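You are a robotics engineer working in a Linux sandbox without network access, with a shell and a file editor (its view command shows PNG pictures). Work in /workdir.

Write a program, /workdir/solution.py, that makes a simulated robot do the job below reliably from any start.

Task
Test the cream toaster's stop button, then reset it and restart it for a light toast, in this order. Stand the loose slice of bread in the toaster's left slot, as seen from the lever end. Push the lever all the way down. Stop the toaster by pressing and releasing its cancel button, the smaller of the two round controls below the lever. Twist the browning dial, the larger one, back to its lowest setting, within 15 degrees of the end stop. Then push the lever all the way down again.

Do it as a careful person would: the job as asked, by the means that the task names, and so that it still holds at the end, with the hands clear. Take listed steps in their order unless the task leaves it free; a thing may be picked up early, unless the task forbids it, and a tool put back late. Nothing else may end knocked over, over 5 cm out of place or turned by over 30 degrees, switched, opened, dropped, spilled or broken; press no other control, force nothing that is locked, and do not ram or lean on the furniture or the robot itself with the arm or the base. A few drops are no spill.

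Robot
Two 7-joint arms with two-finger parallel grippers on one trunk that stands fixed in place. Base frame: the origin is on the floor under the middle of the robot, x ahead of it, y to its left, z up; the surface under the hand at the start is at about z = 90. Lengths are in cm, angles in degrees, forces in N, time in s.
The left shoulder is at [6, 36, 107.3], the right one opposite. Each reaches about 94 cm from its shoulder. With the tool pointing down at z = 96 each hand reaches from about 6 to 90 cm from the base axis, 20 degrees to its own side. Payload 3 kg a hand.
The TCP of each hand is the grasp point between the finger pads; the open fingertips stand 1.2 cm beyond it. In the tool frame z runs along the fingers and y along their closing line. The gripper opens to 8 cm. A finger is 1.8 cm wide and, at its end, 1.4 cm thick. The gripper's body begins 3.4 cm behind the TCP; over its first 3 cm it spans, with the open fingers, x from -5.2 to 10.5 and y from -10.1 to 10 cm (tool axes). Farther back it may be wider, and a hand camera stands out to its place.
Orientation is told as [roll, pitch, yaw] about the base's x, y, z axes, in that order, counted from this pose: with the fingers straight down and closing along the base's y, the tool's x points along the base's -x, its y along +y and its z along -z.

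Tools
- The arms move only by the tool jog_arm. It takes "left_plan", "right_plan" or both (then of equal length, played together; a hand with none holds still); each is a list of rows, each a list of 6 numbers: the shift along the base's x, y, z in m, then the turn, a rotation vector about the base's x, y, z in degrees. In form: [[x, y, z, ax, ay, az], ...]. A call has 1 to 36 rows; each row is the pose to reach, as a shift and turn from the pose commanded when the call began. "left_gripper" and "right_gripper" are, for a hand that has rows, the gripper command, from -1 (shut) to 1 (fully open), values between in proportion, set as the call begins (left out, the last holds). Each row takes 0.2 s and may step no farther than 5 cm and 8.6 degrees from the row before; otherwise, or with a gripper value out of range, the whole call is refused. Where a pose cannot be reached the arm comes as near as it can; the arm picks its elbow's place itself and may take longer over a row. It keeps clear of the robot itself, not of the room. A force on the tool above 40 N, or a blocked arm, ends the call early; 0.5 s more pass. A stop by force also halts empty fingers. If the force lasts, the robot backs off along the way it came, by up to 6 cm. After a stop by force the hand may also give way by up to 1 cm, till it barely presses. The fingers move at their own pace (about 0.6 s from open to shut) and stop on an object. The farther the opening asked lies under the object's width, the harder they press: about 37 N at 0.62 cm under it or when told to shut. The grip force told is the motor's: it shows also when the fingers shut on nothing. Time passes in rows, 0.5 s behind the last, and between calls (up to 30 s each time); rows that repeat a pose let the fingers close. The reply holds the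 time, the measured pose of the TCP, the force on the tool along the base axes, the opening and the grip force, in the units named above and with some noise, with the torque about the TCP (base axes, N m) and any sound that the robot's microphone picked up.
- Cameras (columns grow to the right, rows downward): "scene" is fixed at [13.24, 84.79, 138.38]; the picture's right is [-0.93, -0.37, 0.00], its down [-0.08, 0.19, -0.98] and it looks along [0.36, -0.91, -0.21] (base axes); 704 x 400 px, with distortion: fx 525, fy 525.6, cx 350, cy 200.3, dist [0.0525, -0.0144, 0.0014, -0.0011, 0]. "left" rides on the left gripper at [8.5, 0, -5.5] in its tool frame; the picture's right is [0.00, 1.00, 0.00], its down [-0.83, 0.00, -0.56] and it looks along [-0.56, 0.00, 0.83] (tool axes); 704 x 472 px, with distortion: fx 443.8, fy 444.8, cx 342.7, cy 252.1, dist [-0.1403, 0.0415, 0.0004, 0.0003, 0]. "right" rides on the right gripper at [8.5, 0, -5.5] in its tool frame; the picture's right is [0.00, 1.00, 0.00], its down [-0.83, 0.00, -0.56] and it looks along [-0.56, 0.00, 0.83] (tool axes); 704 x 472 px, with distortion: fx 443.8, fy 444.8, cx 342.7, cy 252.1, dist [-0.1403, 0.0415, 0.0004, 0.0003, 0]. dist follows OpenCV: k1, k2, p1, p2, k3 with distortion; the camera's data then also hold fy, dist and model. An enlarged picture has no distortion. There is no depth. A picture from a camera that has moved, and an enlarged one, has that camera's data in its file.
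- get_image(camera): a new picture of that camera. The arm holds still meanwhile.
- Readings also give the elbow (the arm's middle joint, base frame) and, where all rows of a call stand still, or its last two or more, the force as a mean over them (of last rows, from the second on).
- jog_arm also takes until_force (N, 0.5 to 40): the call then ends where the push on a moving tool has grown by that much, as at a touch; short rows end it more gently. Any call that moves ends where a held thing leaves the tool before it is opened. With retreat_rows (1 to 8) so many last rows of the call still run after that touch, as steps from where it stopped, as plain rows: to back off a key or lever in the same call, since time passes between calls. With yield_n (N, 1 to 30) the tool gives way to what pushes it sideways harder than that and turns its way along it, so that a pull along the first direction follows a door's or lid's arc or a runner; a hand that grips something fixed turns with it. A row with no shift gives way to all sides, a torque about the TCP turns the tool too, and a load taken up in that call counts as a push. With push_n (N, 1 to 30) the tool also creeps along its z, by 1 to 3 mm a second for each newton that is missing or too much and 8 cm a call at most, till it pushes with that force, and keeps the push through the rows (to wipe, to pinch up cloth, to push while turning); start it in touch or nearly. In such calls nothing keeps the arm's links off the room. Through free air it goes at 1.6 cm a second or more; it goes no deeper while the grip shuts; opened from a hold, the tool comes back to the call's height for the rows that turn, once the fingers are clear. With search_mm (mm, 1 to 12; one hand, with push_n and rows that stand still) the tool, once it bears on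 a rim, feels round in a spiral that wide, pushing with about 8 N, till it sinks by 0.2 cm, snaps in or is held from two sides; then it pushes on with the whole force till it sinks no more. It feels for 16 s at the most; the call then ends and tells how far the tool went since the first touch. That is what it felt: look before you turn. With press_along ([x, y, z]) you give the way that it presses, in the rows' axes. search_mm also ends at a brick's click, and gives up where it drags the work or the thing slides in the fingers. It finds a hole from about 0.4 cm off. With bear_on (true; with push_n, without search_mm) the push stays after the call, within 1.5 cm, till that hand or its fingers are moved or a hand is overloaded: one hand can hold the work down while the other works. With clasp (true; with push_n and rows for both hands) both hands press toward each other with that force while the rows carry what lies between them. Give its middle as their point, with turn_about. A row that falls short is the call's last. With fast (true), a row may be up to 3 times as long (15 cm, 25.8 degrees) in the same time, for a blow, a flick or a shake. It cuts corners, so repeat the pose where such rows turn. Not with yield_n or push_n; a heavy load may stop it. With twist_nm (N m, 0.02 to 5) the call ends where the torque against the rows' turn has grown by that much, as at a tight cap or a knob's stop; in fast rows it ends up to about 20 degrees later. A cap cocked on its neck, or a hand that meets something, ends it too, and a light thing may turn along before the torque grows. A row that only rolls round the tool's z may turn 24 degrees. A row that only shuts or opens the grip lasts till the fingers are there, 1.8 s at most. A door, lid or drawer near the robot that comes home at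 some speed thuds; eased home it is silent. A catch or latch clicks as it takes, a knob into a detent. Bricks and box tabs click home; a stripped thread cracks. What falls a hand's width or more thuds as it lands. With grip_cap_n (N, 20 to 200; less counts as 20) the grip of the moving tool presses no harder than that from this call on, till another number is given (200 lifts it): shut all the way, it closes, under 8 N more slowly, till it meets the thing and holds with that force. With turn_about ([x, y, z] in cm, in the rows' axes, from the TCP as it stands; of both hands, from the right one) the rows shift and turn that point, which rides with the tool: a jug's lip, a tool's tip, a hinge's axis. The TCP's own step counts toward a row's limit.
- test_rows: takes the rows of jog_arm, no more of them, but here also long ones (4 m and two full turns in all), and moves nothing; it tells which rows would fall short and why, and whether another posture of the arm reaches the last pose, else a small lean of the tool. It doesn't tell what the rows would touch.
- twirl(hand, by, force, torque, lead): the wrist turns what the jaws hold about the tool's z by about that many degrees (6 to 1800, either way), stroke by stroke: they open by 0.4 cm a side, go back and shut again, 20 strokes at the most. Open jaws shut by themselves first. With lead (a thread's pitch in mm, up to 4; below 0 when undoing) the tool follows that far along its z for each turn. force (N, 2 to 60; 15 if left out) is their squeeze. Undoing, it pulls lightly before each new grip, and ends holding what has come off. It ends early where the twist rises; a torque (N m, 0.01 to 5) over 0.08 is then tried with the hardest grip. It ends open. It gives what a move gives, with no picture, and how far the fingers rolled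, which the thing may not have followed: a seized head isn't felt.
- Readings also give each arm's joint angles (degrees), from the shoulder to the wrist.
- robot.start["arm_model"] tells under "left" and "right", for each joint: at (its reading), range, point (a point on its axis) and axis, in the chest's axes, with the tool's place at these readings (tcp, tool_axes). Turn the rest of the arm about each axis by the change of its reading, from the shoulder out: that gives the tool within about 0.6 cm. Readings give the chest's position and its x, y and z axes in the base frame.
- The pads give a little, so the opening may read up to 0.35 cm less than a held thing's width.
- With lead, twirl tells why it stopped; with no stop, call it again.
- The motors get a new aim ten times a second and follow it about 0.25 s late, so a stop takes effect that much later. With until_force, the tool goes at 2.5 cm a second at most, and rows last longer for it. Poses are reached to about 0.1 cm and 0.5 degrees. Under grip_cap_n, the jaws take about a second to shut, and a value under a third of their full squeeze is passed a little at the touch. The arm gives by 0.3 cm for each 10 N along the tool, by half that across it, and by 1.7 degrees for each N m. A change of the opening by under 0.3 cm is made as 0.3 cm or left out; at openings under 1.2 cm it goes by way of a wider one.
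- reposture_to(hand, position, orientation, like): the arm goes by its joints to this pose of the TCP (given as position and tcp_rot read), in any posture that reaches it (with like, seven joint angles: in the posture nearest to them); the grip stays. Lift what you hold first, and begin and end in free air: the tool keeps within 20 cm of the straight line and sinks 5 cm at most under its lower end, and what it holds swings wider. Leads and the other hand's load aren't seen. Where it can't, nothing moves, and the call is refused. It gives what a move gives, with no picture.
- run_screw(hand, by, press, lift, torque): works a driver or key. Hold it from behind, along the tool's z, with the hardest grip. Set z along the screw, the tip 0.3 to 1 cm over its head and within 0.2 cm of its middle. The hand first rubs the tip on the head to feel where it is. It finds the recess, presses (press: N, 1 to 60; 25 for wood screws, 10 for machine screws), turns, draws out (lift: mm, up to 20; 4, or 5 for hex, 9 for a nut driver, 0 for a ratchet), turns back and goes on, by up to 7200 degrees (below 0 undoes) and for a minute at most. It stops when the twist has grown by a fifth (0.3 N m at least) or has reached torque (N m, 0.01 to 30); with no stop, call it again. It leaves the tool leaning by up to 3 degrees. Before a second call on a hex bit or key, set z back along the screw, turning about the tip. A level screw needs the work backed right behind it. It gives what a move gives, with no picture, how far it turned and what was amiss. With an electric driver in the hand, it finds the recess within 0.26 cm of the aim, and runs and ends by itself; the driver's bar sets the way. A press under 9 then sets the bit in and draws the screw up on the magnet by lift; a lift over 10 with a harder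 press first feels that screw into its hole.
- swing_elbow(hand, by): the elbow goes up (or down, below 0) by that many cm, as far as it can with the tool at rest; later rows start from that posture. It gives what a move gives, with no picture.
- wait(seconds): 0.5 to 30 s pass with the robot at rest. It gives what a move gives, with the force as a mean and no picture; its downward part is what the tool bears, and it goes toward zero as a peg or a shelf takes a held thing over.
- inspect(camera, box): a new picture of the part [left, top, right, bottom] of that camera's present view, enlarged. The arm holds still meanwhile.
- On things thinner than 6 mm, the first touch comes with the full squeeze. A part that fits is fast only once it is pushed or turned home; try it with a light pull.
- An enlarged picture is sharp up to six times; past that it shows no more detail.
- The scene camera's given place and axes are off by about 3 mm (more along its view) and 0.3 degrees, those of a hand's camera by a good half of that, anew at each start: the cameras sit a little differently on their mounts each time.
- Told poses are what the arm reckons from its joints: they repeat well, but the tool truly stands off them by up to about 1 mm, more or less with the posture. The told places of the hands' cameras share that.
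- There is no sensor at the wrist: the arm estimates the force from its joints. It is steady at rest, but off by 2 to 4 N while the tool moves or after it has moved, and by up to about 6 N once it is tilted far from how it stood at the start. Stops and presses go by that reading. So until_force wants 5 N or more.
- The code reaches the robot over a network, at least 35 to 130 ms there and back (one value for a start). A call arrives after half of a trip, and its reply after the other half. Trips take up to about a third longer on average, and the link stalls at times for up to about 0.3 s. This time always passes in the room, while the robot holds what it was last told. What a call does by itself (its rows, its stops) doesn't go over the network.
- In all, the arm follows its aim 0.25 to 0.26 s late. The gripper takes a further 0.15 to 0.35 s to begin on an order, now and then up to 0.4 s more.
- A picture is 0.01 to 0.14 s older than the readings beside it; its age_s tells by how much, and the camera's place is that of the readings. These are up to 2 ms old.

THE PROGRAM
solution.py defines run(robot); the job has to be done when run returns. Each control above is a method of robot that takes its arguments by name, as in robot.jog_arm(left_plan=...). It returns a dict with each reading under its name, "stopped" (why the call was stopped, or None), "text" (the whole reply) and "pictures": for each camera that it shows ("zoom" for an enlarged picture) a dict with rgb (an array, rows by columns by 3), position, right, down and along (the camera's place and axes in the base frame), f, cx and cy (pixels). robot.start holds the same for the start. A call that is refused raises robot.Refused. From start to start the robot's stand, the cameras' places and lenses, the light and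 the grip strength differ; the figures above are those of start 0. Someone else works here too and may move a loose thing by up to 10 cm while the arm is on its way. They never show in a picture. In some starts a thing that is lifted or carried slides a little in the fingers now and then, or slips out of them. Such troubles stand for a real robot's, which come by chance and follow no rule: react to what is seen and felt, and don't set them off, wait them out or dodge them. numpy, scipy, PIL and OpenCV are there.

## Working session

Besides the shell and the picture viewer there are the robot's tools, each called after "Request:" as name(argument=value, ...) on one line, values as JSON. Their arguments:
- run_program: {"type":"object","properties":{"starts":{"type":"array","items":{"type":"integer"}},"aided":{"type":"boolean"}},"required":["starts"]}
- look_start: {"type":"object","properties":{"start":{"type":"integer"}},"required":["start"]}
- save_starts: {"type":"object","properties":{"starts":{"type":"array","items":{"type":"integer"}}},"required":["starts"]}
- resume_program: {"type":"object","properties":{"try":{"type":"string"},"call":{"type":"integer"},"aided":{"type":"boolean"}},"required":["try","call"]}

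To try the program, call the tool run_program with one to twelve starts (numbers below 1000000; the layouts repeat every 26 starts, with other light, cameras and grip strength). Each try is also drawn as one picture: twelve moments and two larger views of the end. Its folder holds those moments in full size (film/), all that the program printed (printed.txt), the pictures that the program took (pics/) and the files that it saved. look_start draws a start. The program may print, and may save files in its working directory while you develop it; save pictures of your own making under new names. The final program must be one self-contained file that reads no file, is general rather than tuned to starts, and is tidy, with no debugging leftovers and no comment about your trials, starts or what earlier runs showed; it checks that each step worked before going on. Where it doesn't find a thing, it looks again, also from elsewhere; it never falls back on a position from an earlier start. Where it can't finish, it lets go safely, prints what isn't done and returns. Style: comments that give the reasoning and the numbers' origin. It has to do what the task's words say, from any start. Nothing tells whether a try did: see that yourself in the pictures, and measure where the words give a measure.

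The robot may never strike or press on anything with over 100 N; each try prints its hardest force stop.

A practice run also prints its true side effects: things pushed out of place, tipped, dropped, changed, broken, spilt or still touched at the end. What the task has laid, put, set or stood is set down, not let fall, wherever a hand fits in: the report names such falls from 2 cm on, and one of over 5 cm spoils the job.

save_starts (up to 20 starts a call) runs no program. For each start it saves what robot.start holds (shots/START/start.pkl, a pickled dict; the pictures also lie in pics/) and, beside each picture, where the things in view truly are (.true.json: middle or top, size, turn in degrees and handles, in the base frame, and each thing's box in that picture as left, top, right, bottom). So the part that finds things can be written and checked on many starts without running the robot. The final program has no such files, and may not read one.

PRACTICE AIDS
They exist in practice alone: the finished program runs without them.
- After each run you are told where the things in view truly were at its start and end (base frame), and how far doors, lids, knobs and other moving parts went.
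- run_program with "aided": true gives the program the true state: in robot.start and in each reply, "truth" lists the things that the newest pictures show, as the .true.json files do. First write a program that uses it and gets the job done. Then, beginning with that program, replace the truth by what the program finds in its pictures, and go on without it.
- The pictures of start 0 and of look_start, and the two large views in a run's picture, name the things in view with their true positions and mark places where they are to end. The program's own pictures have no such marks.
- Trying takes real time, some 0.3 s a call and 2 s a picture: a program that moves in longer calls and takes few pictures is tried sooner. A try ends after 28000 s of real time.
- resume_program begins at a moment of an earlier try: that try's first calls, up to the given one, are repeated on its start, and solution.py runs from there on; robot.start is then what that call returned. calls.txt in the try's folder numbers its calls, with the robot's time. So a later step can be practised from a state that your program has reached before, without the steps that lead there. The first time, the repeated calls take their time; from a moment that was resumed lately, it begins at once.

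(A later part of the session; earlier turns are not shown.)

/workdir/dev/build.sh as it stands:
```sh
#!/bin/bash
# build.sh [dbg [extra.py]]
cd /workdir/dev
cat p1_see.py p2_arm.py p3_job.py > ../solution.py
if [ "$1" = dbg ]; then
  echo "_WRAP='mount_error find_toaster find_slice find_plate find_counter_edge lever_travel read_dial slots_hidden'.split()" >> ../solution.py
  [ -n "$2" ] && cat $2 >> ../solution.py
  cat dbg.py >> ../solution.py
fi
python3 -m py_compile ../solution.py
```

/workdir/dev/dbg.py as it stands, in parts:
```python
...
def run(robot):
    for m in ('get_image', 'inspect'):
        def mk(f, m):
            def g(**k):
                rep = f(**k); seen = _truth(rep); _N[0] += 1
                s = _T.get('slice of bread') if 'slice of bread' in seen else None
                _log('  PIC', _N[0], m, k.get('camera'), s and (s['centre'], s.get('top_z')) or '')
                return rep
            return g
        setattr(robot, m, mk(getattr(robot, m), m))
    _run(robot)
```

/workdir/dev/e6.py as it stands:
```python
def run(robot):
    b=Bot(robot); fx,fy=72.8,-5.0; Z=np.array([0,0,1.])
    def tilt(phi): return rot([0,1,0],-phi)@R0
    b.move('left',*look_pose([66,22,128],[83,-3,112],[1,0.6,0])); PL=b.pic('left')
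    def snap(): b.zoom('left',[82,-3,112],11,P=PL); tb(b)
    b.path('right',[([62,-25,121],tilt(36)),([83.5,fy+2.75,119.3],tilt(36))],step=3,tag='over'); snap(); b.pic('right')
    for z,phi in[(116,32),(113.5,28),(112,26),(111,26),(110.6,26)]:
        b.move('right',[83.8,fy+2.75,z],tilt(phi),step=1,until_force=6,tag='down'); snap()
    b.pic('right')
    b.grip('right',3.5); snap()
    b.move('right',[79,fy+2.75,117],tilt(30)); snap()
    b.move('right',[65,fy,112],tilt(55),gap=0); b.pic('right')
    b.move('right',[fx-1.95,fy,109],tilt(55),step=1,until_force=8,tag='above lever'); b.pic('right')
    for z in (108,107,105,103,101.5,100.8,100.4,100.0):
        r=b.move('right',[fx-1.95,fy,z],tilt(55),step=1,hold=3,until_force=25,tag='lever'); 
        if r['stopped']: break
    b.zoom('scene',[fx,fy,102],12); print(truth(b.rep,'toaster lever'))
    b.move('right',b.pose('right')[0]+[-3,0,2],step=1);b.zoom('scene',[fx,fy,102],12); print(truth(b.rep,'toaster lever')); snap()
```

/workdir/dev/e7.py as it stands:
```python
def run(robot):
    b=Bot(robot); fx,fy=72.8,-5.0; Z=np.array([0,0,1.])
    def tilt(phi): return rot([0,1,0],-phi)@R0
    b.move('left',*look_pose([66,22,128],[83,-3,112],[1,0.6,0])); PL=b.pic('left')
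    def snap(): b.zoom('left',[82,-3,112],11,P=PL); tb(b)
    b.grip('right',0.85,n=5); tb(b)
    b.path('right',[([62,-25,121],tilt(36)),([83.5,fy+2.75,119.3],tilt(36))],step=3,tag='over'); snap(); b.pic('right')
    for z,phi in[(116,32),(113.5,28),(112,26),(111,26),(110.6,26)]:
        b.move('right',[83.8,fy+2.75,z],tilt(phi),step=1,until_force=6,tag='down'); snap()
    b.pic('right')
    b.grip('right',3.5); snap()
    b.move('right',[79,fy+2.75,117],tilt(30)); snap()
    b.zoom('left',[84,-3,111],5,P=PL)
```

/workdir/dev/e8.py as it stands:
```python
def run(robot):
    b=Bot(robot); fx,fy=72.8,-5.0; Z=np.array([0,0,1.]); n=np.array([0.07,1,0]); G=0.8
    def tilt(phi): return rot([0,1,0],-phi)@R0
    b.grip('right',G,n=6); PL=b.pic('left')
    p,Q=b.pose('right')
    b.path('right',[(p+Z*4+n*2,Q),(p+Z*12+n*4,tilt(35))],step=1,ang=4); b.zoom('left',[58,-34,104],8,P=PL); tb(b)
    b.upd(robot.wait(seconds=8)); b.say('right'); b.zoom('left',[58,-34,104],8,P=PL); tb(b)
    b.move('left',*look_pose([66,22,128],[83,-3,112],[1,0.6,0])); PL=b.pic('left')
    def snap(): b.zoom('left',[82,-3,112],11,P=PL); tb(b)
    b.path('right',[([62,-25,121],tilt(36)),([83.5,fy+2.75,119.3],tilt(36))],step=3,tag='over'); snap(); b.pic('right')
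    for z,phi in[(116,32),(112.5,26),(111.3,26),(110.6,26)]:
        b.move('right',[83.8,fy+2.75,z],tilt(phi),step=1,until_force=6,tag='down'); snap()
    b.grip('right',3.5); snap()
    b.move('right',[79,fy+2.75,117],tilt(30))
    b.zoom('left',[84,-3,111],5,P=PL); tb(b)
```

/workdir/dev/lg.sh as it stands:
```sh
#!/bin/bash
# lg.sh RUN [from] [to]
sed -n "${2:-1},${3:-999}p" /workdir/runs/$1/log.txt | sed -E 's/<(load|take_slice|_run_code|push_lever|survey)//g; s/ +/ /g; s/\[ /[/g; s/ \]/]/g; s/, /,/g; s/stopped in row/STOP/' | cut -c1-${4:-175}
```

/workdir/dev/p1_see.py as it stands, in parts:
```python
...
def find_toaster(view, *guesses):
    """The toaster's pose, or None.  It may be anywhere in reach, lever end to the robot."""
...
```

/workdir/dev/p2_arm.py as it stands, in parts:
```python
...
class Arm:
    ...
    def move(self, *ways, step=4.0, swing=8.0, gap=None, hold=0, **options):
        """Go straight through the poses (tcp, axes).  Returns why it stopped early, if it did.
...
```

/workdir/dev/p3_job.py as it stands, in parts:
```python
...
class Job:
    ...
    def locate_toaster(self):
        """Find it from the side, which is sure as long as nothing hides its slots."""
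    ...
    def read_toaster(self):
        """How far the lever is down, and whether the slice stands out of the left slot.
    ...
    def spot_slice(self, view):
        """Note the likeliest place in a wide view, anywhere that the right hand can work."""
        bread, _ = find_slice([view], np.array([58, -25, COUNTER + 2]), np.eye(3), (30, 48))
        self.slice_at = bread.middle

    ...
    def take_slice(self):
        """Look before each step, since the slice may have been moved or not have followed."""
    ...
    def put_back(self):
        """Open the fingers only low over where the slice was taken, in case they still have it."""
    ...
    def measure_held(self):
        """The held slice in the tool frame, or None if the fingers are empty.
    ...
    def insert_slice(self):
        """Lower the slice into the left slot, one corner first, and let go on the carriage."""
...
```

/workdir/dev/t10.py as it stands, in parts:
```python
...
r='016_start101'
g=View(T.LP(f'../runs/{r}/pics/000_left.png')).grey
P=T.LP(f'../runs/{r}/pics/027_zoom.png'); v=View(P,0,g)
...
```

Request:
run_program(starts=[31,39,8,100,20,21,29,35], aided=true)

```text
start 31: the program ran to its end; ended at 260 s after 138 calls; force stops 0; side effects: none; picture: runs/023_start31/film.png
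truly, at the start (base frame, cm): slice of bread middle [57.9, -35.0, 91.7]; toaster lever middle [83.1, -10.0, 102.6], slid to -0.0 (shut 0.0, open 7.6); toaster cancel button middle [72.5, -7.0, 93.8], slid to -0.0 (shut 0.0, open 0.2); toaster browning dial middle [72.2, -13.0, 93.8], turned to 100.0 degrees (shut 0.0, open 250.0); kernel cup middle [56.4, 15.2, 93.0], turned -120.0 degrees; popper hood middle [89.6, 40.0, 117.5], turned to -0.0 degrees (shut 0.0, open 105.0); popcorn bowl middle [68.0, 40.0, 95.0], turned -90.0 degrees; popper switch middle [84.8, 34.3, 95.0], slid to -0.0 (shut 0.0, open 0.2)
truly, at the end (base frame, cm): slice of bread middle [84.4, -7.1, 99.8]; toaster lever middle [83.1, -9.9, 95.1], slid to 7.54 (shut 0.0, open 7.6); toaster cancel button middle [72.6, -6.9, 93.8], slid to -0.0 (shut 0.0, open 0.2); toaster browning dial middle [72.2, -12.9, 93.8], turned to 0.0 degrees (shut 0.0, open 250.0); toaster middle [86.2, -9.9, 99.5], turned -90.0 degrees; pie plate middle [58.0, -35.0, 91.2], turned -90.0 degrees; pan cupboard drawer middle [64.4, -15.2, 74.7], slid to 0.0 (shut 0.0, open 37.4)
truly, parts that move: toaster lever slides from 0 (shut) to 76 (open) mm: -0 at the start, -0 to 75.5 on the way, 75.4 at the end; toaster cancel button slides from 0 (shut) to 2 (open) mm: -0 at the start, -0 to 1.4 on the way, -0 at the end; toaster browning dial turns from 0 (shut) to 250 (open) degrees: 100 at the start, -0 to 100 on the way, 0 at the end; popper hood turns from 0 (shut) to 105 (open) degrees: -0 at the start, -0 to -0 on the way, -0 at the end; popper switch slides from 0 (shut) to 2 (open) mm: -0 at the start, -0 to -0 on the way, -0 at the end; pan cupboard drawer slides from 0 (shut) to 374 (open) mm: 0 at the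 start, 0 to 0 on the way, 0 at the end
Done.

start 39: the program ran to its end; ended at 209 s after 108 calls; force stops 0; side effects: none; picture: runs/023_start39/film.png
truly, at the start (base frame, cm): slice of bread middle [57.9, -35.0, 91.7]; toaster lever middle [83.1, -10.0, 102.6], slid to -0.0 (shut 0.0, open 7.6); toaster cancel button middle [72.5, -7.0, 93.8], slid to -0.0 (shut 0.0, open 0.2); toaster browning dial middle [72.2, -13.0, 93.8], turned to 100.0 degrees (shut 0.0, open 250.0); kernel cup middle [56.4, 15.2, 93.0], turned -120.0 degrees; pie plate middle [58.0, -35.0, 91.2], turned -90.0 degrees
truly, at the end (base frame, cm): slice of bread middle [84.4, -6.9, 99.3]; toaster lever middle [83.1, -10.0, 95.1], slid to 7.54 (shut 0.0, open 7.6); toaster cancel button middle [72.5, -7.0, 93.8], slid to -0.0 (shut 0.0, open 0.2); toaster browning dial middle [72.2, -13.0, 93.8], turned to 0.0 degrees (shut 0.0, open 250.0); toaster middle [86.2, -10.0, 99.5], turned -90.0 degrees; pie plate middle [58.0, -35.0, 91.2], turned -90.0 degrees; kernel cup middle [56.4, 15.2, 93.0], turned -120.0 degrees; popper hood middle [89.6, 40.0, 117.5], turned to -0.0 degrees (shut 0.0, open 105.0)
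truly, parts that move: toaster lever slides from 0 (shut) to 76 (open) mm: -0 at the start, -0 to 75.5 on the way, 75.4 at the end; toaster cancel button slides from 0 (shut) to 2 (open) mm: -0 at the start, -0 to 1.3 on the way, -0 at the end; toaster browning dial turns from 0 (shut) to 250 (open) degrees: 100 at the start, -0 to 100 on the way, 0 at the end; popper hood turns from 0 (shut) to 105 (open) degrees: -0 at the start, -0 to -0 on the way, -0 at the end; pan cupboard drawer slides from 0 (shut) to 374 (open) mm: 0 at the start, 0 to 0 on the way, 0 at the end
Done.

start 8: the program ran to its end; ended at 229 s after 113 calls; force stops 0; side effects: none; picture: runs/023_start8/film.png
truly, at the start (base frame, cm): slice of bread middle [57.9, -35.1, 91.7]; toaster lever middle [83.1, -10.0, 102.6], slid to -0.0 (shut 0.0, open 7.6); toaster cancel button middle [72.5, -7.0, 93.8], slid to -0.0 (shut 0.0, open 0.2); toaster browning dial middle [72.2, -13.0, 93.8], turned to 100.0 degrees (shut 0.0, open 250.0); kernel cup middle [56.4, 15.2, 93.0], turned -120.0 degrees; popper hood middle [89.6, 40.0, 117.5], turned to -0.0 degrees (shut 0.0, open 105.0); popcorn bowl middle [68.0, 40.0, 95.0], turned -90.0 degrees
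truly, at the end (base frame, cm): slice of bread middle [84.9, -7.5, 99.4]; toaster lever middle [83.1, -10.0, 95.1], slid to 7.54 (shut 0.0, open 7.6); toaster cancel button middle [72.5, -7.0, 93.8], slid to -0.0 (shut 0.0, open 0.2); toaster browning dial middle [72.2, -13.0, 93.8], turned to 0.0 degrees (shut 0.0, open 250.0); toaster middle [86.2, -10.0, 99.5], turned -90.0 degrees; pie plate middle [58.0, -35.0, 91.2], turned -90.0 degrees; kernel cup middle [56.4, 15.2, 93.0], turned -120.0 degrees; popper hood middle [89.6, 40.0, 117.5], turned to -0.0 degrees (shut 0.0, open 105.0); pan cupboard drawer middle [64.4, -15.2, 74.7], slid to 0.0 (shut 0.0, open 37.4)
truly, parts that move: toaster lever slides from 0 (shut) to 76 (open) mm: -0 at the start, -0 to 75.5 on the way, 75.4 at the end; toaster cancel button slides from 0 (shut) to 2 (open) mm: -0 at the start, -0 to 1.3 on the way, -0 at the end; toaster browning dial turns from 0 (shut) to 250 (open) degrees: 100 at the start, -0 to 100.2 on the way, 0 at the end; popper hood turns from 0 (shut) to 105 (open) degrees: -0 at the start, -0 to -0 on the way, -0 at the end; pan cupboard drawer slides from 0 (shut) to 374 (open) mm: 0 at the start, 0 to 0 on the way, 0 at the end; popper switch slides from 0 (shut) to 2 (open) mm: -0 at the start, -0 to -0 on the way, -0 at the end
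Done.

start 100: the program ran to its end; ended at 143 s after 78 calls; force stops 0; side effects: none; picture: runs/023_start100/film.png
truly, at the start (base frame, cm): slice of bread middle [57.9, -35.0, 91.7]; toaster lever middle [83.1, -10.0, 102.6], slid to -0.0 (shut 0.0, open 7.6); toaster cancel button middle [72.5, -7.0, 93.8], slid to -0.0 (shut 0.0, open 0.2); toaster browning dial middle [72.2, -13.0, 93.8], turned to 100.0 degrees (shut 0.0, open 250.0); pie plate middle [58.0, -35.0, 91.2], turned -90.0 degrees; kernel cup middle [56.4, 15.2, 93.0], turned -120.0 degrees
truly, at the end (base frame, cm): slice of bread middle [83.7, -6.9, 99.3]; toaster lever middle [83.1, -10.0, 95.1], slid to 7.54 (shut 0.0, open 7.6); toaster cancel button middle [72.5, -7.0, 93.8], slid to -0.0 (shut 0.0, open 0.2); toaster browning dial middle [72.2, -13.0, 93.8], turned to 0.0 degrees (shut 0.0, open 250.0); toaster middle [86.2, -10.0, 99.5], turned -90.0 degrees; pie plate middle [58.0, -35.0, 91.2], turned -90.0 degrees; kernel cup middle [56.4, 15.2, 93.0], turned -120.0 degrees; popper hood middle [89.6, 40.0, 117.5], turned to -0.0 degrees (shut 0.0, open 105.0)
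truly, parts that move: toaster lever slides from 0 (shut) to 76 (open) mm: -0 at the start, -0 to 75.5 on the way, 75.4 at the end; toaster cancel button slides from 0 (shut) to 2 (open) mm: -0 at the start, -0 to 1.7 on the way, -0 at the end; toaster browning dial turns from 0 (shut) to 250 (open) degrees: 100 at the start, -0 to 100 on the way, 0 at the end; popper hood turns from 0 (shut) to 105 (open) degrees: -0 at the start, -0 to -0 on the way, -0 at the end; pan cupboard drawer slides from 0 (shut) to 374 (open) mm: 0 at the start, 0 to 0 on the way, 0 at the end
Done.

start 20: the program ran to its end; ended at 240 s after 116 calls; force stops 0; side effects: none; picture: runs/023_start20/film.png
truly, at the start (base frame, cm): slice of bread middle [57.9, -35.1, 91.7]; toaster lever middle [83.1, -10.0, 102.6], slid to -0.0 (shut 0.0, open 7.6); toaster cancel button middle [72.5, -7.0, 93.8], slid to -0.0 (shut 0.0, open 0.2); toaster browning dial middle [72.2, -13.0, 93.8], turned to 100.0 degrees (shut 0.0, open 250.0); kernel cup middle [56.4, 15.2, 93.0], turned -120.0 degrees; pie plate middle [58.0, -35.0, 91.2], turned -90.0 degrees; toaster middle [86.2, -10.0, 99.5], turned -90.0 degrees
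truly, at the end (base frame, cm): slice of bread middle [84.0, -7.6, 99.9]; toaster lever middle [83.1, -10.0, 95.1], slid to 7.54 (shut 0.0, open 7.6); toaster cancel button middle [72.5, -7.0, 93.8], slid to -0.0 (shut 0.0, open 0.2); toaster browning dial middle [72.2, -13.0, 93.8], turned to 0.0 degrees (shut 0.0, open 250.0); toaster middle [86.2, -10.0, 99.5], turned -90.0 degrees; pie plate middle [58.0, -35.0, 91.2], turned -90.0 degrees; kernel cup middle [56.4, 15.2, 93.0], turned -120.0 degrees; popper hood middle [89.6, 40.0, 117.5], turned to -0.0 degrees (shut 0.0, open 105.0)
truly, parts that move: toaster lever slides from 0 (shut) to 76 (open) mm: -0 at the start, -0 to 75.5 on the way, 75.4 at the end; toaster cancel button slides from 0 (shut) to 2 (open) mm: -0 at the start, -0 to 1.7 on the way, -0 at the end; toaster browning dial turns from 0 (shut) to 250 (open) degrees: 100 at the start, -0 to 100 on the way, 0 at the end; popper hood turns from 0 (shut) to 105 (open) degrees: -0 at the start, -0 to -0 on the way, -0 at the end; pan cupboard drawer slides from 0 (shut) to 374 (open) mm: 0 at the start, 0 to 0 on the way, 0 at the end
Done.

start 21: the program ran to its end; ended at 240 s after 117 calls; force stops 0; side effects: none; picture: runs/023_start21/film.png
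truly, at the start (base frame, cm): slice of bread middle [57.9, -35.1, 91.7]; toaster lever middle [83.1, -10.0, 102.6], slid to -0.0 (shut 0.0, open 7.6); toaster cancel button middle [72.5, -7.0, 93.8], slid to -0.0 (shut 0.0, open 0.2); toaster browning dial middle [72.2, -13.0, 93.8], turned to 100.0 degrees (shut 0.0, open 250.0); pie plate middle [58.0, -35.0, 91.2], turned -90.0 degrees; kernel cup middle [56.4, 15.2, 93.0], turned -120.0 degrees
truly, at the end (base frame, cm): slice of bread middle [84.4, -7.5, 99.8]; toaster lever middle [83.1, -10.0, 95.1], slid to 7.54 (shut 0.0, open 7.6); toaster cancel button middle [72.5, -7.1, 93.8], slid to -0.0 (shut 0.0, open 0.2); toaster browning dial middle [72.2, -13.1, 93.8], turned to 0.0 degrees (shut 0.0, open 250.0); toaster middle [86.2, -10.0, 99.5], turned -90.0 degrees; pie plate middle [58.0, -35.0, 91.2], turned -90.0 degrees; kernel cup middle [56.4, 15.2, 93.0], turned -120.0 degrees; popper hood middle [89.6, 40.0, 117.5], turned to -0.0 degrees (shut 0.0, open 105.0)
truly, parts that move: toaster lever slides from 0 (shut) to 76 (open) mm: -0 at the start, -0 to 75.5 on the way, 75.4 at the end; toaster cancel button slides from 0 (shut) to 2 (open) mm: -0 at the start, -0 to 1.7 on the way, -0 at the end; toaster browning dial turns from 0 (shut) to 250 (open) degrees: 100 at the start, -0 to 100 on the way, 0 at the end; popper hood turns from 0 (shut) to 105 (open) degrees: -0 at the start, -0 to -0 on the way, -0 at the end; pan cupboard drawer slides from 0 (shut) to 374 (open) mm: 0 at the start, 0 to 0 on the way, 0 at the end
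Done.

start 29: the program ran to its end; ended at 243 s after 116 calls; force stops 0; side effects: none; picture: runs/023_start29/film.png
truly, at the start (base frame, cm): slice of bread middle [52.9, -40.1, 91.7]; toaster lever middle [78.1, -15.0, 102.6], slid to -0.0 (shut 0.0, open 7.6); toaster cancel button middle [67.5, -12.0, 93.8], slid to -0.0 (shut 0.0, open 0.2); toaster browning dial middle [67.1, -18.0, 93.8], turned to 100.0 degrees (shut 0.0, open 250.0); kernel cup middle [51.4, 10.2, 93.0], turned -120.0 degrees; pie plate middle [53.0, -40.0, 91.2], turned -90.0 degrees
truly, at the end (base frame, cm): slice of bread middle [79.5, -12.5, 99.8]; toaster lever middle [78.1, -15.0, 95.1], slid to 7.54 (shut 0.0, open 7.6); toaster cancel button middle [67.5, -12.0, 93.8], slid to -0.0 (shut 0.0, open 0.2); toaster browning dial middle [67.2, -18.0, 93.8], turned to 0.0 degrees (shut 0.0, open 250.0); toaster middle [81.2, -15.0, 99.5], turned -90.0 degrees; pie plate middle [53.0, -40.0, 91.2], turned -90.0 degrees; popper hood middle [84.6, 35.0, 117.5], turned to -0.0 degrees (shut 0.0, open 105.0)
truly, parts that move: toaster lever slides from 0 (shut) to 76 (open) mm: -0 at the start, -0 to 75.5 on the way, 75.4 at the end; toaster cancel button slides from 0 (shut) to 2 (open) mm: -0 at the start, -0 to 1.5 on the way, -0 at the end; toaster browning dial turns from 0 (shut) to 250 (open) degrees: 100 at the start, 0 to 100 on the way, 0 at the end; popper hood turns from 0 (shut) to 105 (open) degrees: -0 at the start, -0 to -0 on the way, -0 at the end; pan cupboard drawer slides from 0 (shut) to 374 (open) mm: 0 at the start, 0 to 0 on the way, 0 at the end
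Done.

start 35: the program ran to its end; ended at 309 s after 143 calls; force stops 0; side effects: none; picture: runs/023_start35/film.png
truly, at the start (base frame, cm): slice of bread middle [52.9, -40.0, 91.7]; toaster lever middle [78.1, -15.0, 102.6], slid to -0.0 (shut 0.0, open 7.6); toaster cancel button middle [67.5, -12.0, 93.8], slid to -0.0 (shut 0.0, open 0.2); toaster browning dial middle [67.2, -18.0, 93.8], turned to 100.0 degrees (shut 0.0, open 250.0); kernel cup middle [51.4, 10.2, 93.0], turned -120.0 degrees; pie plate middle [53.0, -40.0, 91.2], turned -90.0 degrees
truly, at the end (base frame, cm): slice of bread middle [79.4, -12.0, 99.8]; toaster lever middle [78.1, -15.0, 95.1], slid to 7.54 (shut 0.0, open 7.6); toaster cancel button middle [67.5, -12.0, 93.8], slid to -0.0 (shut 0.0, open 0.2); toaster browning dial middle [67.2, -18.0, 93.8], turned to 0.0 degrees (shut 0.0, open 250.0); toaster middle [81.2, -15.0, 99.5], turned -90.0 degrees; pie plate middle [53.0, -40.0, 91.2], turned -90.0 degrees
truly, parts that move: toaster lever slides from 0 (shut) to 76 (open) mm: -0 at the start, -0 to 75.5 on the way, 75.4 at the end; toaster cancel button slides from 0 (shut) to 2 (open) mm: -0 at the start, -0 to 2 on the way, -0 at the end; toaster browning dial turns from 0 (shut) to 250 (open) degrees: 100 at the start, -0 to 100 on the way, 0 at the end; popper hood turns from 0 (shut) to 105 (open) degrees: -0 at the start, -0 to -0 on the way, -0 at the end; pan cupboard drawer slides from 0 (shut) to 374 (open) mm: 0 at the start, 0 to 0 on the way, 0 at the end
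Done.
```

```bash
cd /workdir/dev; for s in 31 39 8; do echo "== $s"; ./lg.sh 023_start$s 1 999 190 | grep -vE "find_toaster|slots_hidden|mount" | sed -E 's/ q=\[[-0-9,]*\]//; s/get_image //' | awk '/read_toaster<push/{exit} /scoop/{p=1} p' | head -64 | cut -c1-170; done
```

```text
== 31
t=28.0 scoop_slice<take_from_plate<take_s r p=[57.21 -47.03 102.87] e=0.16 r=[42.1,0.1,-40.3] F=[0.1,0.3,-0.7] g=5.6/0.0 
 PIC 5 right ([57.5,-41.0,92.6],94.1)
 shift_in 0.18 seen=37 score=0.76
t=32.5 scoop_slice<take_from_plate<take_s r p=[57.4 -46.8 93.98] e=0.15 r=[41.9,0.1,-40.2] F=[-0.3,1.2,-2.8] g=5.6/0.0 
t=34.9 scoop_slice<take_from_plate<take_s r p=[57.58 -43.36 95.67] e=0.09 r=[41.9,0.1,-40.2] F=[0.0,-0.1,-1.0] g=5.6/0.1 
t=36.0 scoop_slice<take_from_plate<take_s r p=[57.47 -43.65 95.43] e=0.08 r=[42.0,-0.6,-40.6] F=[0.0,0.4,-2.2] g=3.01/0.1 
t=38.8 grip<scoop_slice<take_from_plate<t r p=[57.47 -43.66 95.43] e=0.01 r=[41.9,-0.5,-40.5] F=[0.1,0.3,-2.2] g=0.79/0.1 
t=43.4 scoop_slice<take_from_plate<take_s r p=[57.8 -39.72 107.46] e=0.07 r=[0.4,-34.7,-5.4] F=[1.4,-1.4,-0.2] g=0.79/0.7 
t=45.1 scoop_slice<take_from_plate<take_s r p=[58.29 -34.57 118.03] e=0.13 r=[-0.1,-34.9,-5.1] F=[0.8,-3.2,-1.0] g=0.79/0.0 heard: thud
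t=48.2 measure_held<insert_slice<_once<lo r p=[64.86 -11.78 121.93] e=0.07 r=[0.0,-44.4,44.4] F=[1.1,-3.1,-1.3] g=0.79/0.0 
 PIC 6 inspect left ([57.7,-42.4,92.6],93.7)
t=51.0 measure_held<insert_slice<_once<lo r p=[64.87 -11.83 122.06] e=0.09 r=[-0.3,-44.2,-0.2] F=[-1.2,-2.2,-0.1] g=0.79/0.1 
 PIC 7 inspect left ([57.7,-42.4,92.5],93.7)
 find_slice (mid=[7.86 -0.56 1.16] n=[0.22 0.97 0.05] x=[0. -0.05 1.] det=1,0.04)
t=55.7 put_back r p=[58.25 -34.61 117.94] e=0.12 r=[0.3,-34.8,-5.2] F=[0.6,-1.4,0.5] g=0.79/0.1 
t=60.6 put_back r p=[57.68 -41.73 97.96] e=0.07 r=[41.9,0.1,-40.3] F=[1.6,-0.1,0.2] g=0.79/0.0 
t=63.0 grip<put_back r p=[57.68 -41.71 97.96] e=0.02 r=[41.9,0.1,-40.3] F=[1.6,0.1,0.1] g=5.62/0.0 
t=66.5 put_back r p=[55.52 -44.29 116.65] e=0.04 r=[41.9,0.1,-40.3] F=[-0.2,0.3,-2.3] g=5.62/0.1 
t=68.9 read_toaster r p=[61.78 -9.68 115.09] e=0.08 r=[-0.2,-22.2,-0.4] F=[0.7,-0.2,-0.6] g=7.99/0.0 
 PIC 8 right ([57.7,-42.4,92.5],93.7)
 PIC 9 left ([57.7,-42.4,92.5],93.7)
 lever_travel 0.10
t=72.1 look_down r p=[58.83 -41.24 112.84] e=0.07 r=[0.5,12.3,0.4] F=[0.1,1.8,0.7] g=7.99/0.0 
 PIC 10 right ([57.7,-42.4,92.5],93.7)
 find_slice (mid=[57.64 -42.3 93.13] n=[0.02 -0.24 0.97] x=[0.93 -0.36 -0.11] det=1,0.65)
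 find_plate [58.19 -35.05 90.]
t=77.9 push_slice<take_from_plate<take_sl r p=[55.38 -48.08 97.3] e=0.15 r=[-0.2,-0.2,-113.2] F=[1.0,0.8,-0.2] g=0.0/15.6 
 PIC 11 right ([57.7,-42.4,92.5],93.7)
 shift_in 0.35 seen=28 score=0.76
t=80.8 push_slice<take_from_plate<take_sl r p=[55.16 -47.91 92.22] e=0.15 r=[0.0,0.1,-112.4] F=[1.1,-0.5,1.4] g=0.0/15.9 
t=82.4 push_slice<take_from_plate<take_sl r p=[56.17 -46.02 92.25] e=0.12 r=[0.0,0.1,-112.9] F=[0.9,-1.1,-0.1] g=0.0/14.9 
t=83.5 push_slice<take_from_plate<take_sl r p=[55.93 -46.65 94.26] e=0.04 r=[0.0,0.1,-112.9] F=[-0.5,0.3,-0.3] g=0.0/14.6 
t=87.9 look_down r p=[59.38 -40.9 112.82] e=0.03 r=[0.2,11.9,0.3] F=[-0.6,0.2,0.6] g=7.99/0.2 
 PIC 12 right ([58.7,-41.1,92.6],94.1)
 find_slice (mid=[58.85 -41.17 92.58] n=[-0.12 0.18 0.98] x=[0.85 -0.49 0.19] det=1,0.72)
 find_plate [58.18 -35. 90.]
t=91.5 push_slice<take_from_plate<take_sl r p=[64.72 -44.73 98.87] e=0.11 r=[-0.2,-0.2,-31.4] F=[0.7,0.6,1.1] g=0.0/19.1 
 PIC 13 right ([58.7,-41.1,92.6],94.1)
 shift_in 0.31 seen=26 score=0.76
t=94.4 push_slice<take_from_plate<take_sl r p=[64.79 -44.73 93.64] e=0.13 r=[0.0,0.2,-30.8] F=[0.5,-0.8,-0.4] g=0.0/18.8 
t=97.1 push_slice<take_from_plate<take_sl r p=[60.61 -42.26 94.12] e=0.06 r=[0.2,-14.2,-31.3] F=[1.7,-2.1,-0.1] g=0.0/18.4 
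t=98.2 push_slice<take_from_plate<take_sl r p=[61.2 -42.59 96.16] e=0.05 r=[0.2,-14.2,-31.4] F=[0.4,-1.3,-1.2] g=0.0/19.2 
t=100.8 look_down r p=[56.73 -39.2 112.82] e=0.07 r=[0.1,12.3,0.3] F=[1.2,-0.3,-0.1] g=7.97/0.1 
 PIC 14 right ([55.9,-38.0,92.1],94.2)
 find_slice (mid=[56.21 -38.11 92.08] n=[0.07 0.23 0.97] x=[0.73 -0.67 0.11] det=1,0.72)
 find_plate [58.23 -35.02 90.]
t=105.0 push_slice<take_from_plate<take_sl r p=[60.3 -34.03 97.44] e=0.13 r=[-0.3,-3.6,45.8] F=[-0.4,-2.0,1.5] g=0.0/16.1 
 PIC 15 right ([55.9,-38.0,92.1],94.2)
 shift_in 0.31 seen=29 score=0.75
t=107.8 push_slice<take_from_plate<take_sl r p=[60.3 -33.86 92.53] e=0.07 r=[0.0,-3.1,45.6] F=[0.9,-0.5,1.3] g=0.0/15.7 
t=109.6 push_slice<take_from_plate<take_sl r p=[58.28 -35.88 92.49] e=0.08 r=[0.3,-0.7,46.1] F=[1.8,0.8,1.1] g=0.0/16.2 
t=110.8 push_slice<take_from_plate<take_sl r p=[58.79 -35.4 94.42] e=0.08 r=[0.3,-0.6,46.1] F=[0.8,-0.9,0.2] g=0.0/15.9 
t=113.3 look_down r p=[55.87 -39.62 112.83] e=0.05 r=[-0.2,12.4,-0.1] F=[0.6,2.6,-0.2] g=7.99/0.1 
 PIC 16 right ([53.9,-39.4,92.6],94.2)
 find_slice (mid=[53.91 -39.65 92.96] n=[0.14 0.17 0.98] x=[0.64 -0.76 0.04] det=1,0.73)
 find_plate [58.11 -35.05 90.]
t=117.2 push_slice<take_from_plate<take_sl r p=[49.22 -43.63 98.88] e=0.04 r=[0.1,0.1,40.3] F=[0.8,-0.2,-0.6] g=0.0/18.9 
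 PIC 17 right ([53.9,-39.4,92.6],94.2)
 shift_in 0.23 seen=46 score=0.52
t=120.0 push_slice<take_from_plate<take_sl r p=[49.24 -43.64 93.92] e=0.05 r=[0.0,-0.3,40.1] F=[-0.4,0.4,0.8] g=0.0/18.5 
t=123.7 push_slice<take_from_plate<take_sl r p=[54.8 -38.96 92.95] e=0.07 r=[0.1,14.2,40.0] F=[-0.2,0.2,0.2] g=0.0/18.9 
t=124.8 push_slice<take_from_plate<take_sl r p=[54.24 -39.39 95.01] e=0.07 r=[0.0,14.1,40.0] F=[1.0,0.4,1.3] g=0.0/18.7 
t=127.4 look_down r p=[59.83 -35.68 112.89] e=0.08 r=[0.1,12.1,0.4] F=[0.0,1.6,-1.0] g=7.99/0.1 
 PIC 18 right ([58.6,-35.9,91.7],93.3)
== 39
t=28.1 scoop_slice<take_from_plate<take_s r p=[57. -46.81 102.95] e=0.05 r=[41.9,-0.1,-40.3] F=[1.2,1.8,3.3] g=5.64/0.1 
 PIC 5 right ([57.4,-41.0,92.6],94.2)
 shift_in 0.24 seen=36 score=0.78
t=32.6 scoop_slice<take_from_plate<take_s r p=[57.03 -46.88 93.86] e=0.08 r=[41.9,-0.1,-40.2] F=[0.9,-0.9,2.0] g=5.64/0.1 
t=35.1 scoop_slice<take_from_plate<take_s r p=[57.36 -43.31 95.74] e=0.05 r=[41.9,-0.1,-40.7] F=[-0.8,-0.7,3.0] g=5.64/0.1 
t=36.3 scoop_slice<take_from_plate<take_s r p=[57.14 -43.5 95.39] e=0.05 r=[42.3,0.2,-40.2] F=[1.6,0.0,2.7] g=3.04/0.1 
t=38.7 grip<scoop_slice<take_from_plate<t r p=[57.14 -43.51 95.4] e=0.01 r=[42.3,0.2,-40.2] F=[1.5,0.1,2.9] g=0.82/0.1 
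t=43.2 scoop_slice<take_from_plate<take_s r p=[57.52 -39.55 107.41] e=0.02 r=[-0.2,-35.2,-5.4] F=[-1.3,0.6,0.7] g=0.82/0.1 
t=44.8 scoop_slice<take_from_plate<take_s r p=[57.98 -34.59 118.03] e=0.05 r=[-0.1,-35.1,-5.5] F=[-0.2,-0.2,-1.5] g=0.82/0.0 
t=47.9 measure_held<insert_slice<_once<lo r p=[64.83 -11.78 121.95] e=0.13 r=[0.5,-43.8,44.0] F=[0.5,-3.3,4.4] g=0.82/0.1 
 PIC 6 inspect left ([58.4,-32.1,92.0],94.1)
t=50.8 measure_held<insert_slice<_once<lo r p=[64.86 -12.03 122.04] e=0.14 r=[-0.1,-44.1,-0.5] F=[-2.0,-1.0,0.9] g=0.82/0.0 
 PIC 7 inspect left ([58.4,-32.1,92.0],94.1)
 find_slice (mid=[7.85 0.56 2.9] n=[0.26 0.96 -0.06] x=[-0.5 0.08 -0.86] det=1,0.03)
t=55.5 put_back r p=[57.95 -34.51 117.93] e=0.09 r=[0.1,-35.1,-5.3] F=[-2.2,0.8,1.5] g=0.82/0.0 
t=60.4 put_back r p=[57.38 -41.47 97.94] e=0.08 r=[41.7,0.1,-40.4] F=[0.2,-0.1,3.0] g=0.82/0.1 
t=63.0 grip<put_back r p=[57.35 -41.46 97.96] e=0.04 r=[41.7,0.1,-40.4] F=[2.0,0.7,2.1] g=5.64/0.1 
t=66.6 put_back r p=[55.23 -44.09 116.7] e=0.10 r=[41.6,0.1,-40.5] F=[1.0,0.3,2.1] g=5.64/0.1 
t=68.9 read_toaster r p=[61.83 -9.87 115.05] e=0.03 r=[0.1,-22.0,-0.7] F=[-0.5,-0.4,1.1] g=8.0/0.1 
 PIC 8 right ([58.4,-32.1,92.0],94.1)
 PIC 9 left ([58.4,-32.1,92.0],94.1)
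 lever_travel 0.30
t=72.5 look_down r p=[58.55 -41.07 112.8] e=0.08 r=[0.2,11.8,0.3] F=[-0.8,0.4,-0.4] g=8.0/0.2 
 PIC 10 right ([58.4,-32.1,92.0],94.1)
 find_slice (mid=[58.91 -31.8 91.08] n=[-0.18 -0.26 0.95] x=[0.98 0.08 0.2] det=-1,0.58)
t=75.1 look_down r p=[60.09 -31.79 112.75] e=0.07 r=[-0.1,12.2,-0.4] F=[1.3,-0.3,1.2] g=8.0/0.1 
 PIC 11 right ([58.4,-32.1,92.0],94.1)
 find_slice (mid=[58.66 -32.26 91.72] n=[-0.08 -0.32 0.95] x=[0.99 0.09 0.11] det=-1,0.61)
 find_plate [57.96 -35.14 90.]
t=80.6 push_slice<take_from_plate<take_sl r p=[57.97 -26.5 99.17] e=0.10 r=[-0.1,-14.0,97.7] F=[1.2,0.7,2.4] g=0.0/33.0 
 PIC 12 right ([58.4,-32.1,92.0],94.1)
 shift_in 0.38 seen=24 score=0.67
t=83.5 push_slice<take_from_plate<take_sl r p=[57.83 -26.54 94.09] e=0.10 r=[0.0,-14.1,97.1] F=[0.9,0.1,1.7] g=0.0/33.1 
t=87.9 push_slice<take_from_plate<take_sl r p=[59.16 -35.79 92.47] e=0.06 r=[0.3,-0.2,97.5] F=[-1.3,-1.5,-0.5] g=0.0/32.2 
t=89.0 push_slice<take_from_plate<take_sl r p=[59.12 -35.08 94.38] e=0.10 r=[0.3,-0.1,97.5] F=[-0.6,0.1,2.2] g=0.0/32.5 
t=93.0 look_down r p=[60.97 -41.02 112.85] e=0.04 r=[0.0,12.2,-0.2] F=[-1.1,0.4,0.8] g=7.94/0.0 
 PIC 13 right ([59.4,-40.6,92.6],94.2)
 find_slice (mid=[59.78 -40.72 91.8] n=[-0.1 0.15 0.98] x=[0.96 0.29 0.05] det=-1,0.54)
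 find_plate [57.98 -35.04 90.]
t=97.1 scoop_slice<take_from_plate<take_s r p=[61.39 -46.04 102.97] e=0.10 r=[41.9,-0.1,-18.5] F=[2.6,0.1,4.2] g=5.64/0.1 
 PIC 14 right ([59.4,-40.6,92.6],94.2)
 shift_in 0.43 seen=36 score=0.67
t=101.6 scoop_slice<take_from_plate<take_s r p=[61.47 -45.86 93.91] e=0.12 r=[41.7,-0.1,-18.5] F=[0.7,0.5,4.1] g=5.64/0.2 
t=103.9 scoop_slice<take_from_plate<take_s r p=[60.47 -42.6 95.71] e=0.08 r=[42.0,0.0,-18.8] F=[2.3,-1.5,2.4] g=5.64/0.2 
t=105.1 scoop_slice<take_from_plate<take_s r p=[60.31 -42.87 95.41] e=0.02 r=[42.0,0.0,-18.8] F=[0.8,-0.5,3.9] g=3.04/0.1 
t=107.4 grip<scoop_slice<take_from_plate<t r p=[60.31 -42.89 95.4] e=0.02 r=[42.0,0.0,-18.8] F=[0.7,-0.5,3.7] g=0.75/0.3 
t=112.0 scoop_slice<take_from_plate<take_s r p=[59.14 -38.96 107.46] e=0.12 r=[0.2,-34.9,16.3] F=[0.1,1.2,0.8] g=0.75/0.7 
t=113.6 scoop_slice<take_from_plate<take_s r p=[57.83 -34.32 117.91] e=0.12 r=[0.1,-34.8,16.3] F=[0.8,-1.7,1.9] g=0.75/0.9 
t=116.5 measure_held<insert_slice<_once<lo r p=[64.8 -11.87 122.01] e=0.09 r=[-0.6,-44.2,45.0] F=[1.1,0.2,2.1] g=0.75/0.2 
 PIC 15 inspect left ([65.9,-11.1,117.6],123.8)
t=119.3 measure_held<insert_slice<_once<lo r p=[64.82 -11.98 121.99] e=0.05 r=[0.6,-44.0,-0.7] F=[-0.8,1.8,0.7] g=0.75/0.7 
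 PIC 16 inspect left ([66.1,-12.1,117.6],123.8)
 find_slice (mid=[1.83 -0.24 4.08] n=[0.11 0.99 -0.04] x=[-0.82 0.11 0.56] det=-1,0.43)
 PIC 17 left ([66.1,-12.0,117.6],123.8)
t=124.5 insert_slice<_once r p=[83.23 -6.79 120.07] e=0.05 r=[-0.4,-44.1,-6.7] F=[-0.7,1.1,0.1] g=0.75/1.1 
 PIC 18 left ([84.5,-7.1,115.7],121.9)
 shift_in 0.39 seen=46 score=0.44
t=129.6 insert_slice<_once r p=[83.57 -7.06 111.59] e=0.08 r=[0.4,-36.9,-6.6] F=[-1.0,0.0,1.0] g=0.75/0.2 
t=131.7 grip<insert_slice<_once r p=[83.57 -7.06 111.59] e=0.00 r=[0.4,-36.9,-6.6] F=[-1.0,0.0,1.1] g=3.46/0.1 
t=133.9 insert_slice<_once r p=[74.97 -7.28 117.92] e=0.11 r=[0.1,-43.8,-1.0] F=[-1.2,1.0,2.1] g=3.46/0.1 
t=135.2 read_toaster r p=[61.72 -10.02 115.05] e=0.13 r=[0.2,-22.5,-0.1] F=[-1.2,0.7,0.7] g=8.0/0.0 
 PIC 19 right ([84.4,-6.6,106.9],112.6)
 PIC 20 left ([84.4,-6.6,106.9],112.6)
 lever_travel 0.20
== 8
t=28.2 scoop_slice<take_from_plate<take_s r p=[57.31 -46.89 102.92] e=0.10 r=[42.5,-0.2,-40.4] F=[1.2,-2.4,2.3] g=5.59/0.1 
 PIC 5 right ([57.6,-41.0,92.6],94.1)
 shift_in 0.47 seen=36 score=0.75
t=32.7 scoop_slice<take_from_plate<take_s r p=[57.33 -46.8 93.9] e=0.03 r=[41.9,0.0,-40.3] F=[1.7,-2.3,0.3] g=5.59/0.1 
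t=35.2 scoop_slice<take_from_plate<take_s r p=[57.66 -43.14 95.76] e=0.08 r=[41.8,-0.1,-40.3] F=[1.8,-3.6,-0.7] g=5.59/0.2 
t=36.9 scoop_slice<take_from_plate<take_s r p=[57.38 -43.5 95.44] e=0.06 r=[41.9,-0.1,-40.3] F=[1.5,-3.1,0.6] g=3.0/0.0 
t=39.6 grip<scoop_slice<take_from_plate<t r p=[57.38 -43.5 95.44] e=0.00 r=[41.9,-0.1,-40.3] F=[1.4,-3.1,0.6] g=0.79/0.0 
t=44.3 scoop_slice<take_from_plate<take_s r p=[57.74 -39.55 107.38] e=0.07 r=[0.3,-35.1,-5.7] F=[1.1,-1.8,-0.5] g=0.79/0.6 
t=45.8 scoop_slice<take_from_plate<take_s r p=[58.19 -34.56 118.04] e=0.06 r=[0.2,-35.0,-5.9] F=[1.8,-1.7,-1.4] g=0.79/0.1 
t=49.0 measure_held<insert_slice<_once<lo r p=[64.73 -12.02 121.99] e=0.10 r=[-0.5,-43.8,45.7] F=[1.3,-2.0,-1.1] g=0.79/0.4 
 PIC 6 inspect left ([65.5,-11.4,117.1],122.3)
t=52.0 measure_held<insert_slice<_once<lo r p=[64.74 -12.14 122.02] e=0.06 r=[-0.3,-44.2,0.7] F=[0.7,-2.0,-1.2] g=0.78/0.0 heard: thud
 PIC 7 inspect left ([45.2,-8.7,90.4],91.4)
 find_slice (mid=[-0.49 0.5 5.87] n=[-0. 0.99 0.12] x=[0.79 0.07 -0.61] det=1,0.10)
t=57.0 put_back r p=[58.15 -34.63 117.93] e=0.14 r=[0.6,-35.0,-5.8] F=[0.1,-1.6,0.6] g=0.78/0.1 
t=62.0 put_back r p=[57.58 -41.43 97.98] e=0.09 r=[42.2,0.0,-40.2] F=[0.9,-2.5,0.3] g=0.78/0.0 
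t=64.3 grip<put_back r p=[57.58 -41.42 97.97] e=0.01 r=[42.1,0.0,-40.2] F=[0.9,-2.4,0.2] g=5.56/0.0 
t=67.9 put_back r p=[55.43 -44. 116.7] e=0.03 r=[42.1,-0.1,-40.2] F=[1.7,-2.2,-0.9] g=5.56/0.1 
t=70.3 read_toaster r p=[61.67 -10.12 115.12] e=0.06 r=[-0.5,-21.9,0.3] F=[1.2,-3.0,1.4] g=7.96/0.0 
 PIC 8 right ([45.2,-8.7,90.3],91.4)
 PIC 9 left ([45.2,-8.7,90.3],91.4)
 lever_travel 0.10
t=74.3 look_down r p=[58.94 -41.04 112.75] e=0.08 r=[0.3,11.9,-0.2] F=[1.3,-2.5,-1.1] g=7.96/0.1 
 PIC 10 right ([45.2,-8.7,90.3],91.4)
 find_slice (mid=[59.64 -37.82 91.54] n=[0.21 0.23 0.95] x=[0.51 -0.86 0.1] det=1,0.01)
t=78.3 survey r p=[41.94 -30.04 129.98] e=0.07 r=[-0.2,0.2,-0.1] F=[1.8,-2.1,0.5] g=7.96/0.0 
 PIC 11 right ([45.2,-8.7,90.3],91.4)
 find_slice (mid=[44.92 -8.83 90.69] n=[-0.1 -0. 1.] x=[-0.9 0.42 -0.09] det=-1,0.59)
t=82.8 look_down r p=[46.13 -9.9 112.85] e=0.06 r=[0.2,11.6,0.1] F=[2.1,-1.9,-1.7] g=7.96/0.1 
 PIC 12 right ([45.2,-8.7,90.3],91.4)
 find_slice (mid=[44.99 -8.61 90.75] n=[-0.04 0.09 1.] x=[-0.89 0.45 -0.08] det=-1,0.59)
 find_plate None
t=87.4 look_down<take_from_counter<take_s r p=[41.21 -24.93 112.83] e=0.09 r=[0.0,12.1,0.1] F=[1.4,-1.6,-0.2] g=7.96/0.0 
 PIC 13 right ([45.2,-8.7,90.3],91.4)
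 find_counter_edge 44.80
t=90.3 draw_slice<take_from_counter<take_ r p=[41.97 -8.66 112.77] e=0.08 r=[0.1,-9.6,0.1] F=[0.3,-1.3,-0.3] g=3.01/0.1 
t=96.8 draw_slice<take_from_counter<take_ r p=[44.88 -8.59 98.31] e=0.12 r=[0.0,-10.0,0.2] F=[2.0,-2.3,1.0] g=3.01/0.1 
 PIC 14 right ([45.2,-8.7,90.3],91.4)
 shift_in 0.26 seen=45 score=0.67
t=100.1 draw_slice<take_from_counter<take_ r p=[45.02 -8.64 92.42] e=0.08 r=[0.0,-10.1,-0.3] F=[1.0,-1.6,2.6] g=3.01/0.1 
t=105.2 draw_slice<take_from_counter<take_ r p=[46.8 -18.02 92.42] e=0.07 r=[-0.1,-10.0,-43.1] F=[1.5,0.0,0.2] g=3.01/0.2 
t=106.6 draw_slice<take_from_counter<take_ r p=[46.83 -18.02 95.38] e=0.05 r=[-0.2,-10.1,-43.0] F=[0.7,-2.0,0.1] g=3.01/0.1 
t=109.4 look_down r p=[47.91 -18. 112.81] e=0.06 r=[0.3,11.8,0.0] F=[0.7,-2.2,-2.1] g=7.98/0.1 
 PIC 15 right ([46.8,-17.9,90.6],91.3)
 find_slice (mid=[46.69 -17.7 91.28] n=[0.14 0.11 0.98] x=[-0.37 0.93 -0.05] det=-1,0.59)
 find_plate None
t=115.2 scoop_slice<take_from_counter<take r p=[41.37 -19.87 100.07] e=0.09 r=[41.9,0.2,-104.0] F=[0.5,-0.8,-0.5] g=5.58/0.0 
 PIC 16 right ([46.8,-17.9,90.6],91.3)
 shift_in 0.52 seen=35 score=0.73
t=119.7 scoop_slice<take_from_counter<take r p=[41.3 -20.01 91.16] e=0.09 r=[42.0,0.1,-103.4] F=[0.6,-3.0,0.8] g=5.58/0.1 
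t=122.3 scoop_slice<take_from_counter<take r p=[44.68 -18.6 92.95] e=0.03 r=[41.8,0.0,-103.5] F=[1.0,-2.6,-0.1] g=5.58/0.3 
t=123.5 scoop_slice<take_from_counter<take r p=[44.37 -18.55 92.58] e=0.06 r=[41.9,0.0,-104.0] F=[1.4,-2.1,1.2] g=2.98/0.0 
t=125.6 grip<scoop_slice<take_from_counter r p=[44.36 -18.55 92.58] e=0.01 r=[41.9,0.0,-104.0] F=[1.4,-2.0,1.2] g=0.79/1.1 
t=130.2 scoop_slice<take_from_counter<take r p=[48.07 -17.07 104.57] e=0.04 r=[-0.2,-35.1,-68.6] F=[0.8,-1.2,-0.4] g=0.79/0.8 
t=132.0 scoop_slice<take_from_counter<take r p=[52.75 -15.29 117.96] e=0.04 r=[-0.1,-35.0,-68.7] F=[1.0,-0.7,-1.6] g=0.79/0.2 
t=137.6 measure_held<insert_slice<_once<lo r p=[64.7 -11.83 122.04] e=0.06 r=[0.2,-43.8,45.2] F=[1.5,-2.6,-1.0] g=0.79/0.7 
 PIC 17 inspect left ([65.3,-11.0,117.2],122.7)
t=140.7 measure_held<insert_slice<_once<lo r p=[64.65 -11.9 121.98] e=0.04 r=[0.2,-44.2,-0.5] F=[1.2,-2.3,-1.3] g=0.79/0.6 
 PIC 18 inspect left ([65.7,-11.9,117.2],122.6)
 find_slice (mid=[2.67 -0.1 4.16] n=[0.04 0.98 -0.18] x=[0.65 -0.16 -0.74] det=-1,0.46)
 PIC 19 left ([65.7,-11.9,117.2],122.6)
t=146.0 insert_slice<_once r p=[83.61 -7.42 120.2] e=0.08 r=[-0.1,-44.1,-9.0] F=[0.6,-1.9,0.1] g=0.79/1.1 
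 PIC 20 left ([84.6,-7.7,115.3],120.8)
 shift_in 0.36 seen=46 score=0.40
```

```bash
cd /workdir/dev; grep -n "grip\|gap" e5.py e6.py e7.py e8.py | cut -c1-170 | head -30; ls ../runs | sed 's/_start.*//' | uniq -c | tr '\n' ' '; echo; grep -l thud ../runs/*/log.txt | sed 's#../runs/##; s#/log.txt##' | tr '\n' ' '; echo; ./lg.sh 023_start35 1 999 150 | grep -E "thud|SCENARIO|find_slice.*(0\.[01][0-9]|-0\.[0-9]+)\)$"; sed -n 15,27p ../runs/022_start34/calls.txt | cut -c1-140
```

```text
e5.py:13:    b.move('right',p+Z*5,Q,gap=0,tag='above')
e5.py:21:    b.path('right',[(tcp-n*3+Z*8,Q),(tcp-n*3,Q)],gap=g,tag='pre'); snap(b,C)
e5.py:25:    b.move('right',tcp-c*0.5,Q,step=0.2,gap=3,tag='close'); snap(b,C)
e5.py:27:        b.grip('right',g); snap(b,C)
e6.py:10:    b.grip('right',3.5); snap()
e6.py:12:    b.move('right',[65,fy,112],tilt(55),gap=0); b.pic('right')
e7.py:6:    b.grip('right',0.85,n=5); tb(b)
e7.py:11:    b.grip('right',3.5); snap()
e8.py:4:    b.grip('right',G,n=6); PL=b.pic('left')
e8.py:13:    b.grip('right',3.5); snap()
      1 003       1 004       1 005       1 006       1 007       1 008       1 009       1 010       1 011       1 012       1 013       4 014      12 015      12 016       6 017      12 018       1 019      12 020       8 021       6 022       8 023 
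014_start0 014_start4 016_start101 018_start17 018_start18 018_start19 018_start20 018_start21 018_start24 020_start18 020_start21 020_start22 020_start24 020_start35 021_start18 023_start21 023_start31 023_start35 023_start8 
SCENARIO 48.12
SCENARIO END
 find_slice (mid=[-1.28 1.88 7.04] n=[-0.05 1. -0.01] x=[0.73 0.04 0.68] det=-1,0.08)
 find_slice (mid=[-0.88 0.16 7.68] n=[0.11 0.95 -0.29] x=[0.67 0.14 0.73] det=-1,0.10)
15 35.0 s jog_arm
16 36.3 s jog_arm
17 38.5 s jog_arm
18 43.1 s jog_arm
19 44.7 s jog_arm
20 44.8 s get_image
21 48.6 s jog_arm
22 48.7 s inspect
23 51.5 s jog_arm
24 51.7 s inspect
25 56.2 s jog_arm
26 56.3 s get_image
27 61.0 s jog_arm
```

```bash
cd /workdir/dev; cat > x4.py <<'EOF'

# ---- practice: squeeze against opening (dev only)
def run(robot):
    global PINCH
    PINCH = {61.95: 0.8, 47.79: 0.65, 49.88: 0.5, 54.65: 0.35}[round(robot.start['left_position'][0], 2)]
    job = Job(robot); R = job.right
    def force(tag):
        f = [robot.wait(seconds=0.5) for _ in range(6)]
        print(PINCH, tag, 'gap', np.mean([r['right_finger_gap'] for r in f]).round(2), 'grip', np.mean([r['right_grip_force'] for r in f]).round(2))
    g = R.grip
    def grip(gap, **k):
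        g(gap, **k)
        if gap == PINCH: force('pinched')
    R.grip = grip
    job.toaster = find_toaster(job.left.first_view); job.locate_toaster(); job.spot_slice(R.first_view)
    job.take_slice(); force('lifted')
    b = job.measure_held(); print('held', b and (b.middle.round(2), b.normal.round(2)))
    p, a = R.tcp, R.axes
    R.move(*[(p + 4.5 * Z * (k % 2), a) for k in range(1, 13)], step=4.9)
    R.move(*[(p - 4.5 * X * (k % 2), a) for k in range(1, 13)], step=4.9)
    force('shaken')
    b = job.measure_held(); print('held', b and (b.middle.round(2), b.normal.round(2)))
    job.insert_slice(); job.put_back(); print(job.read_toaster())
EOF
./build.sh dbg x4.py
```

```text
(no output)
```

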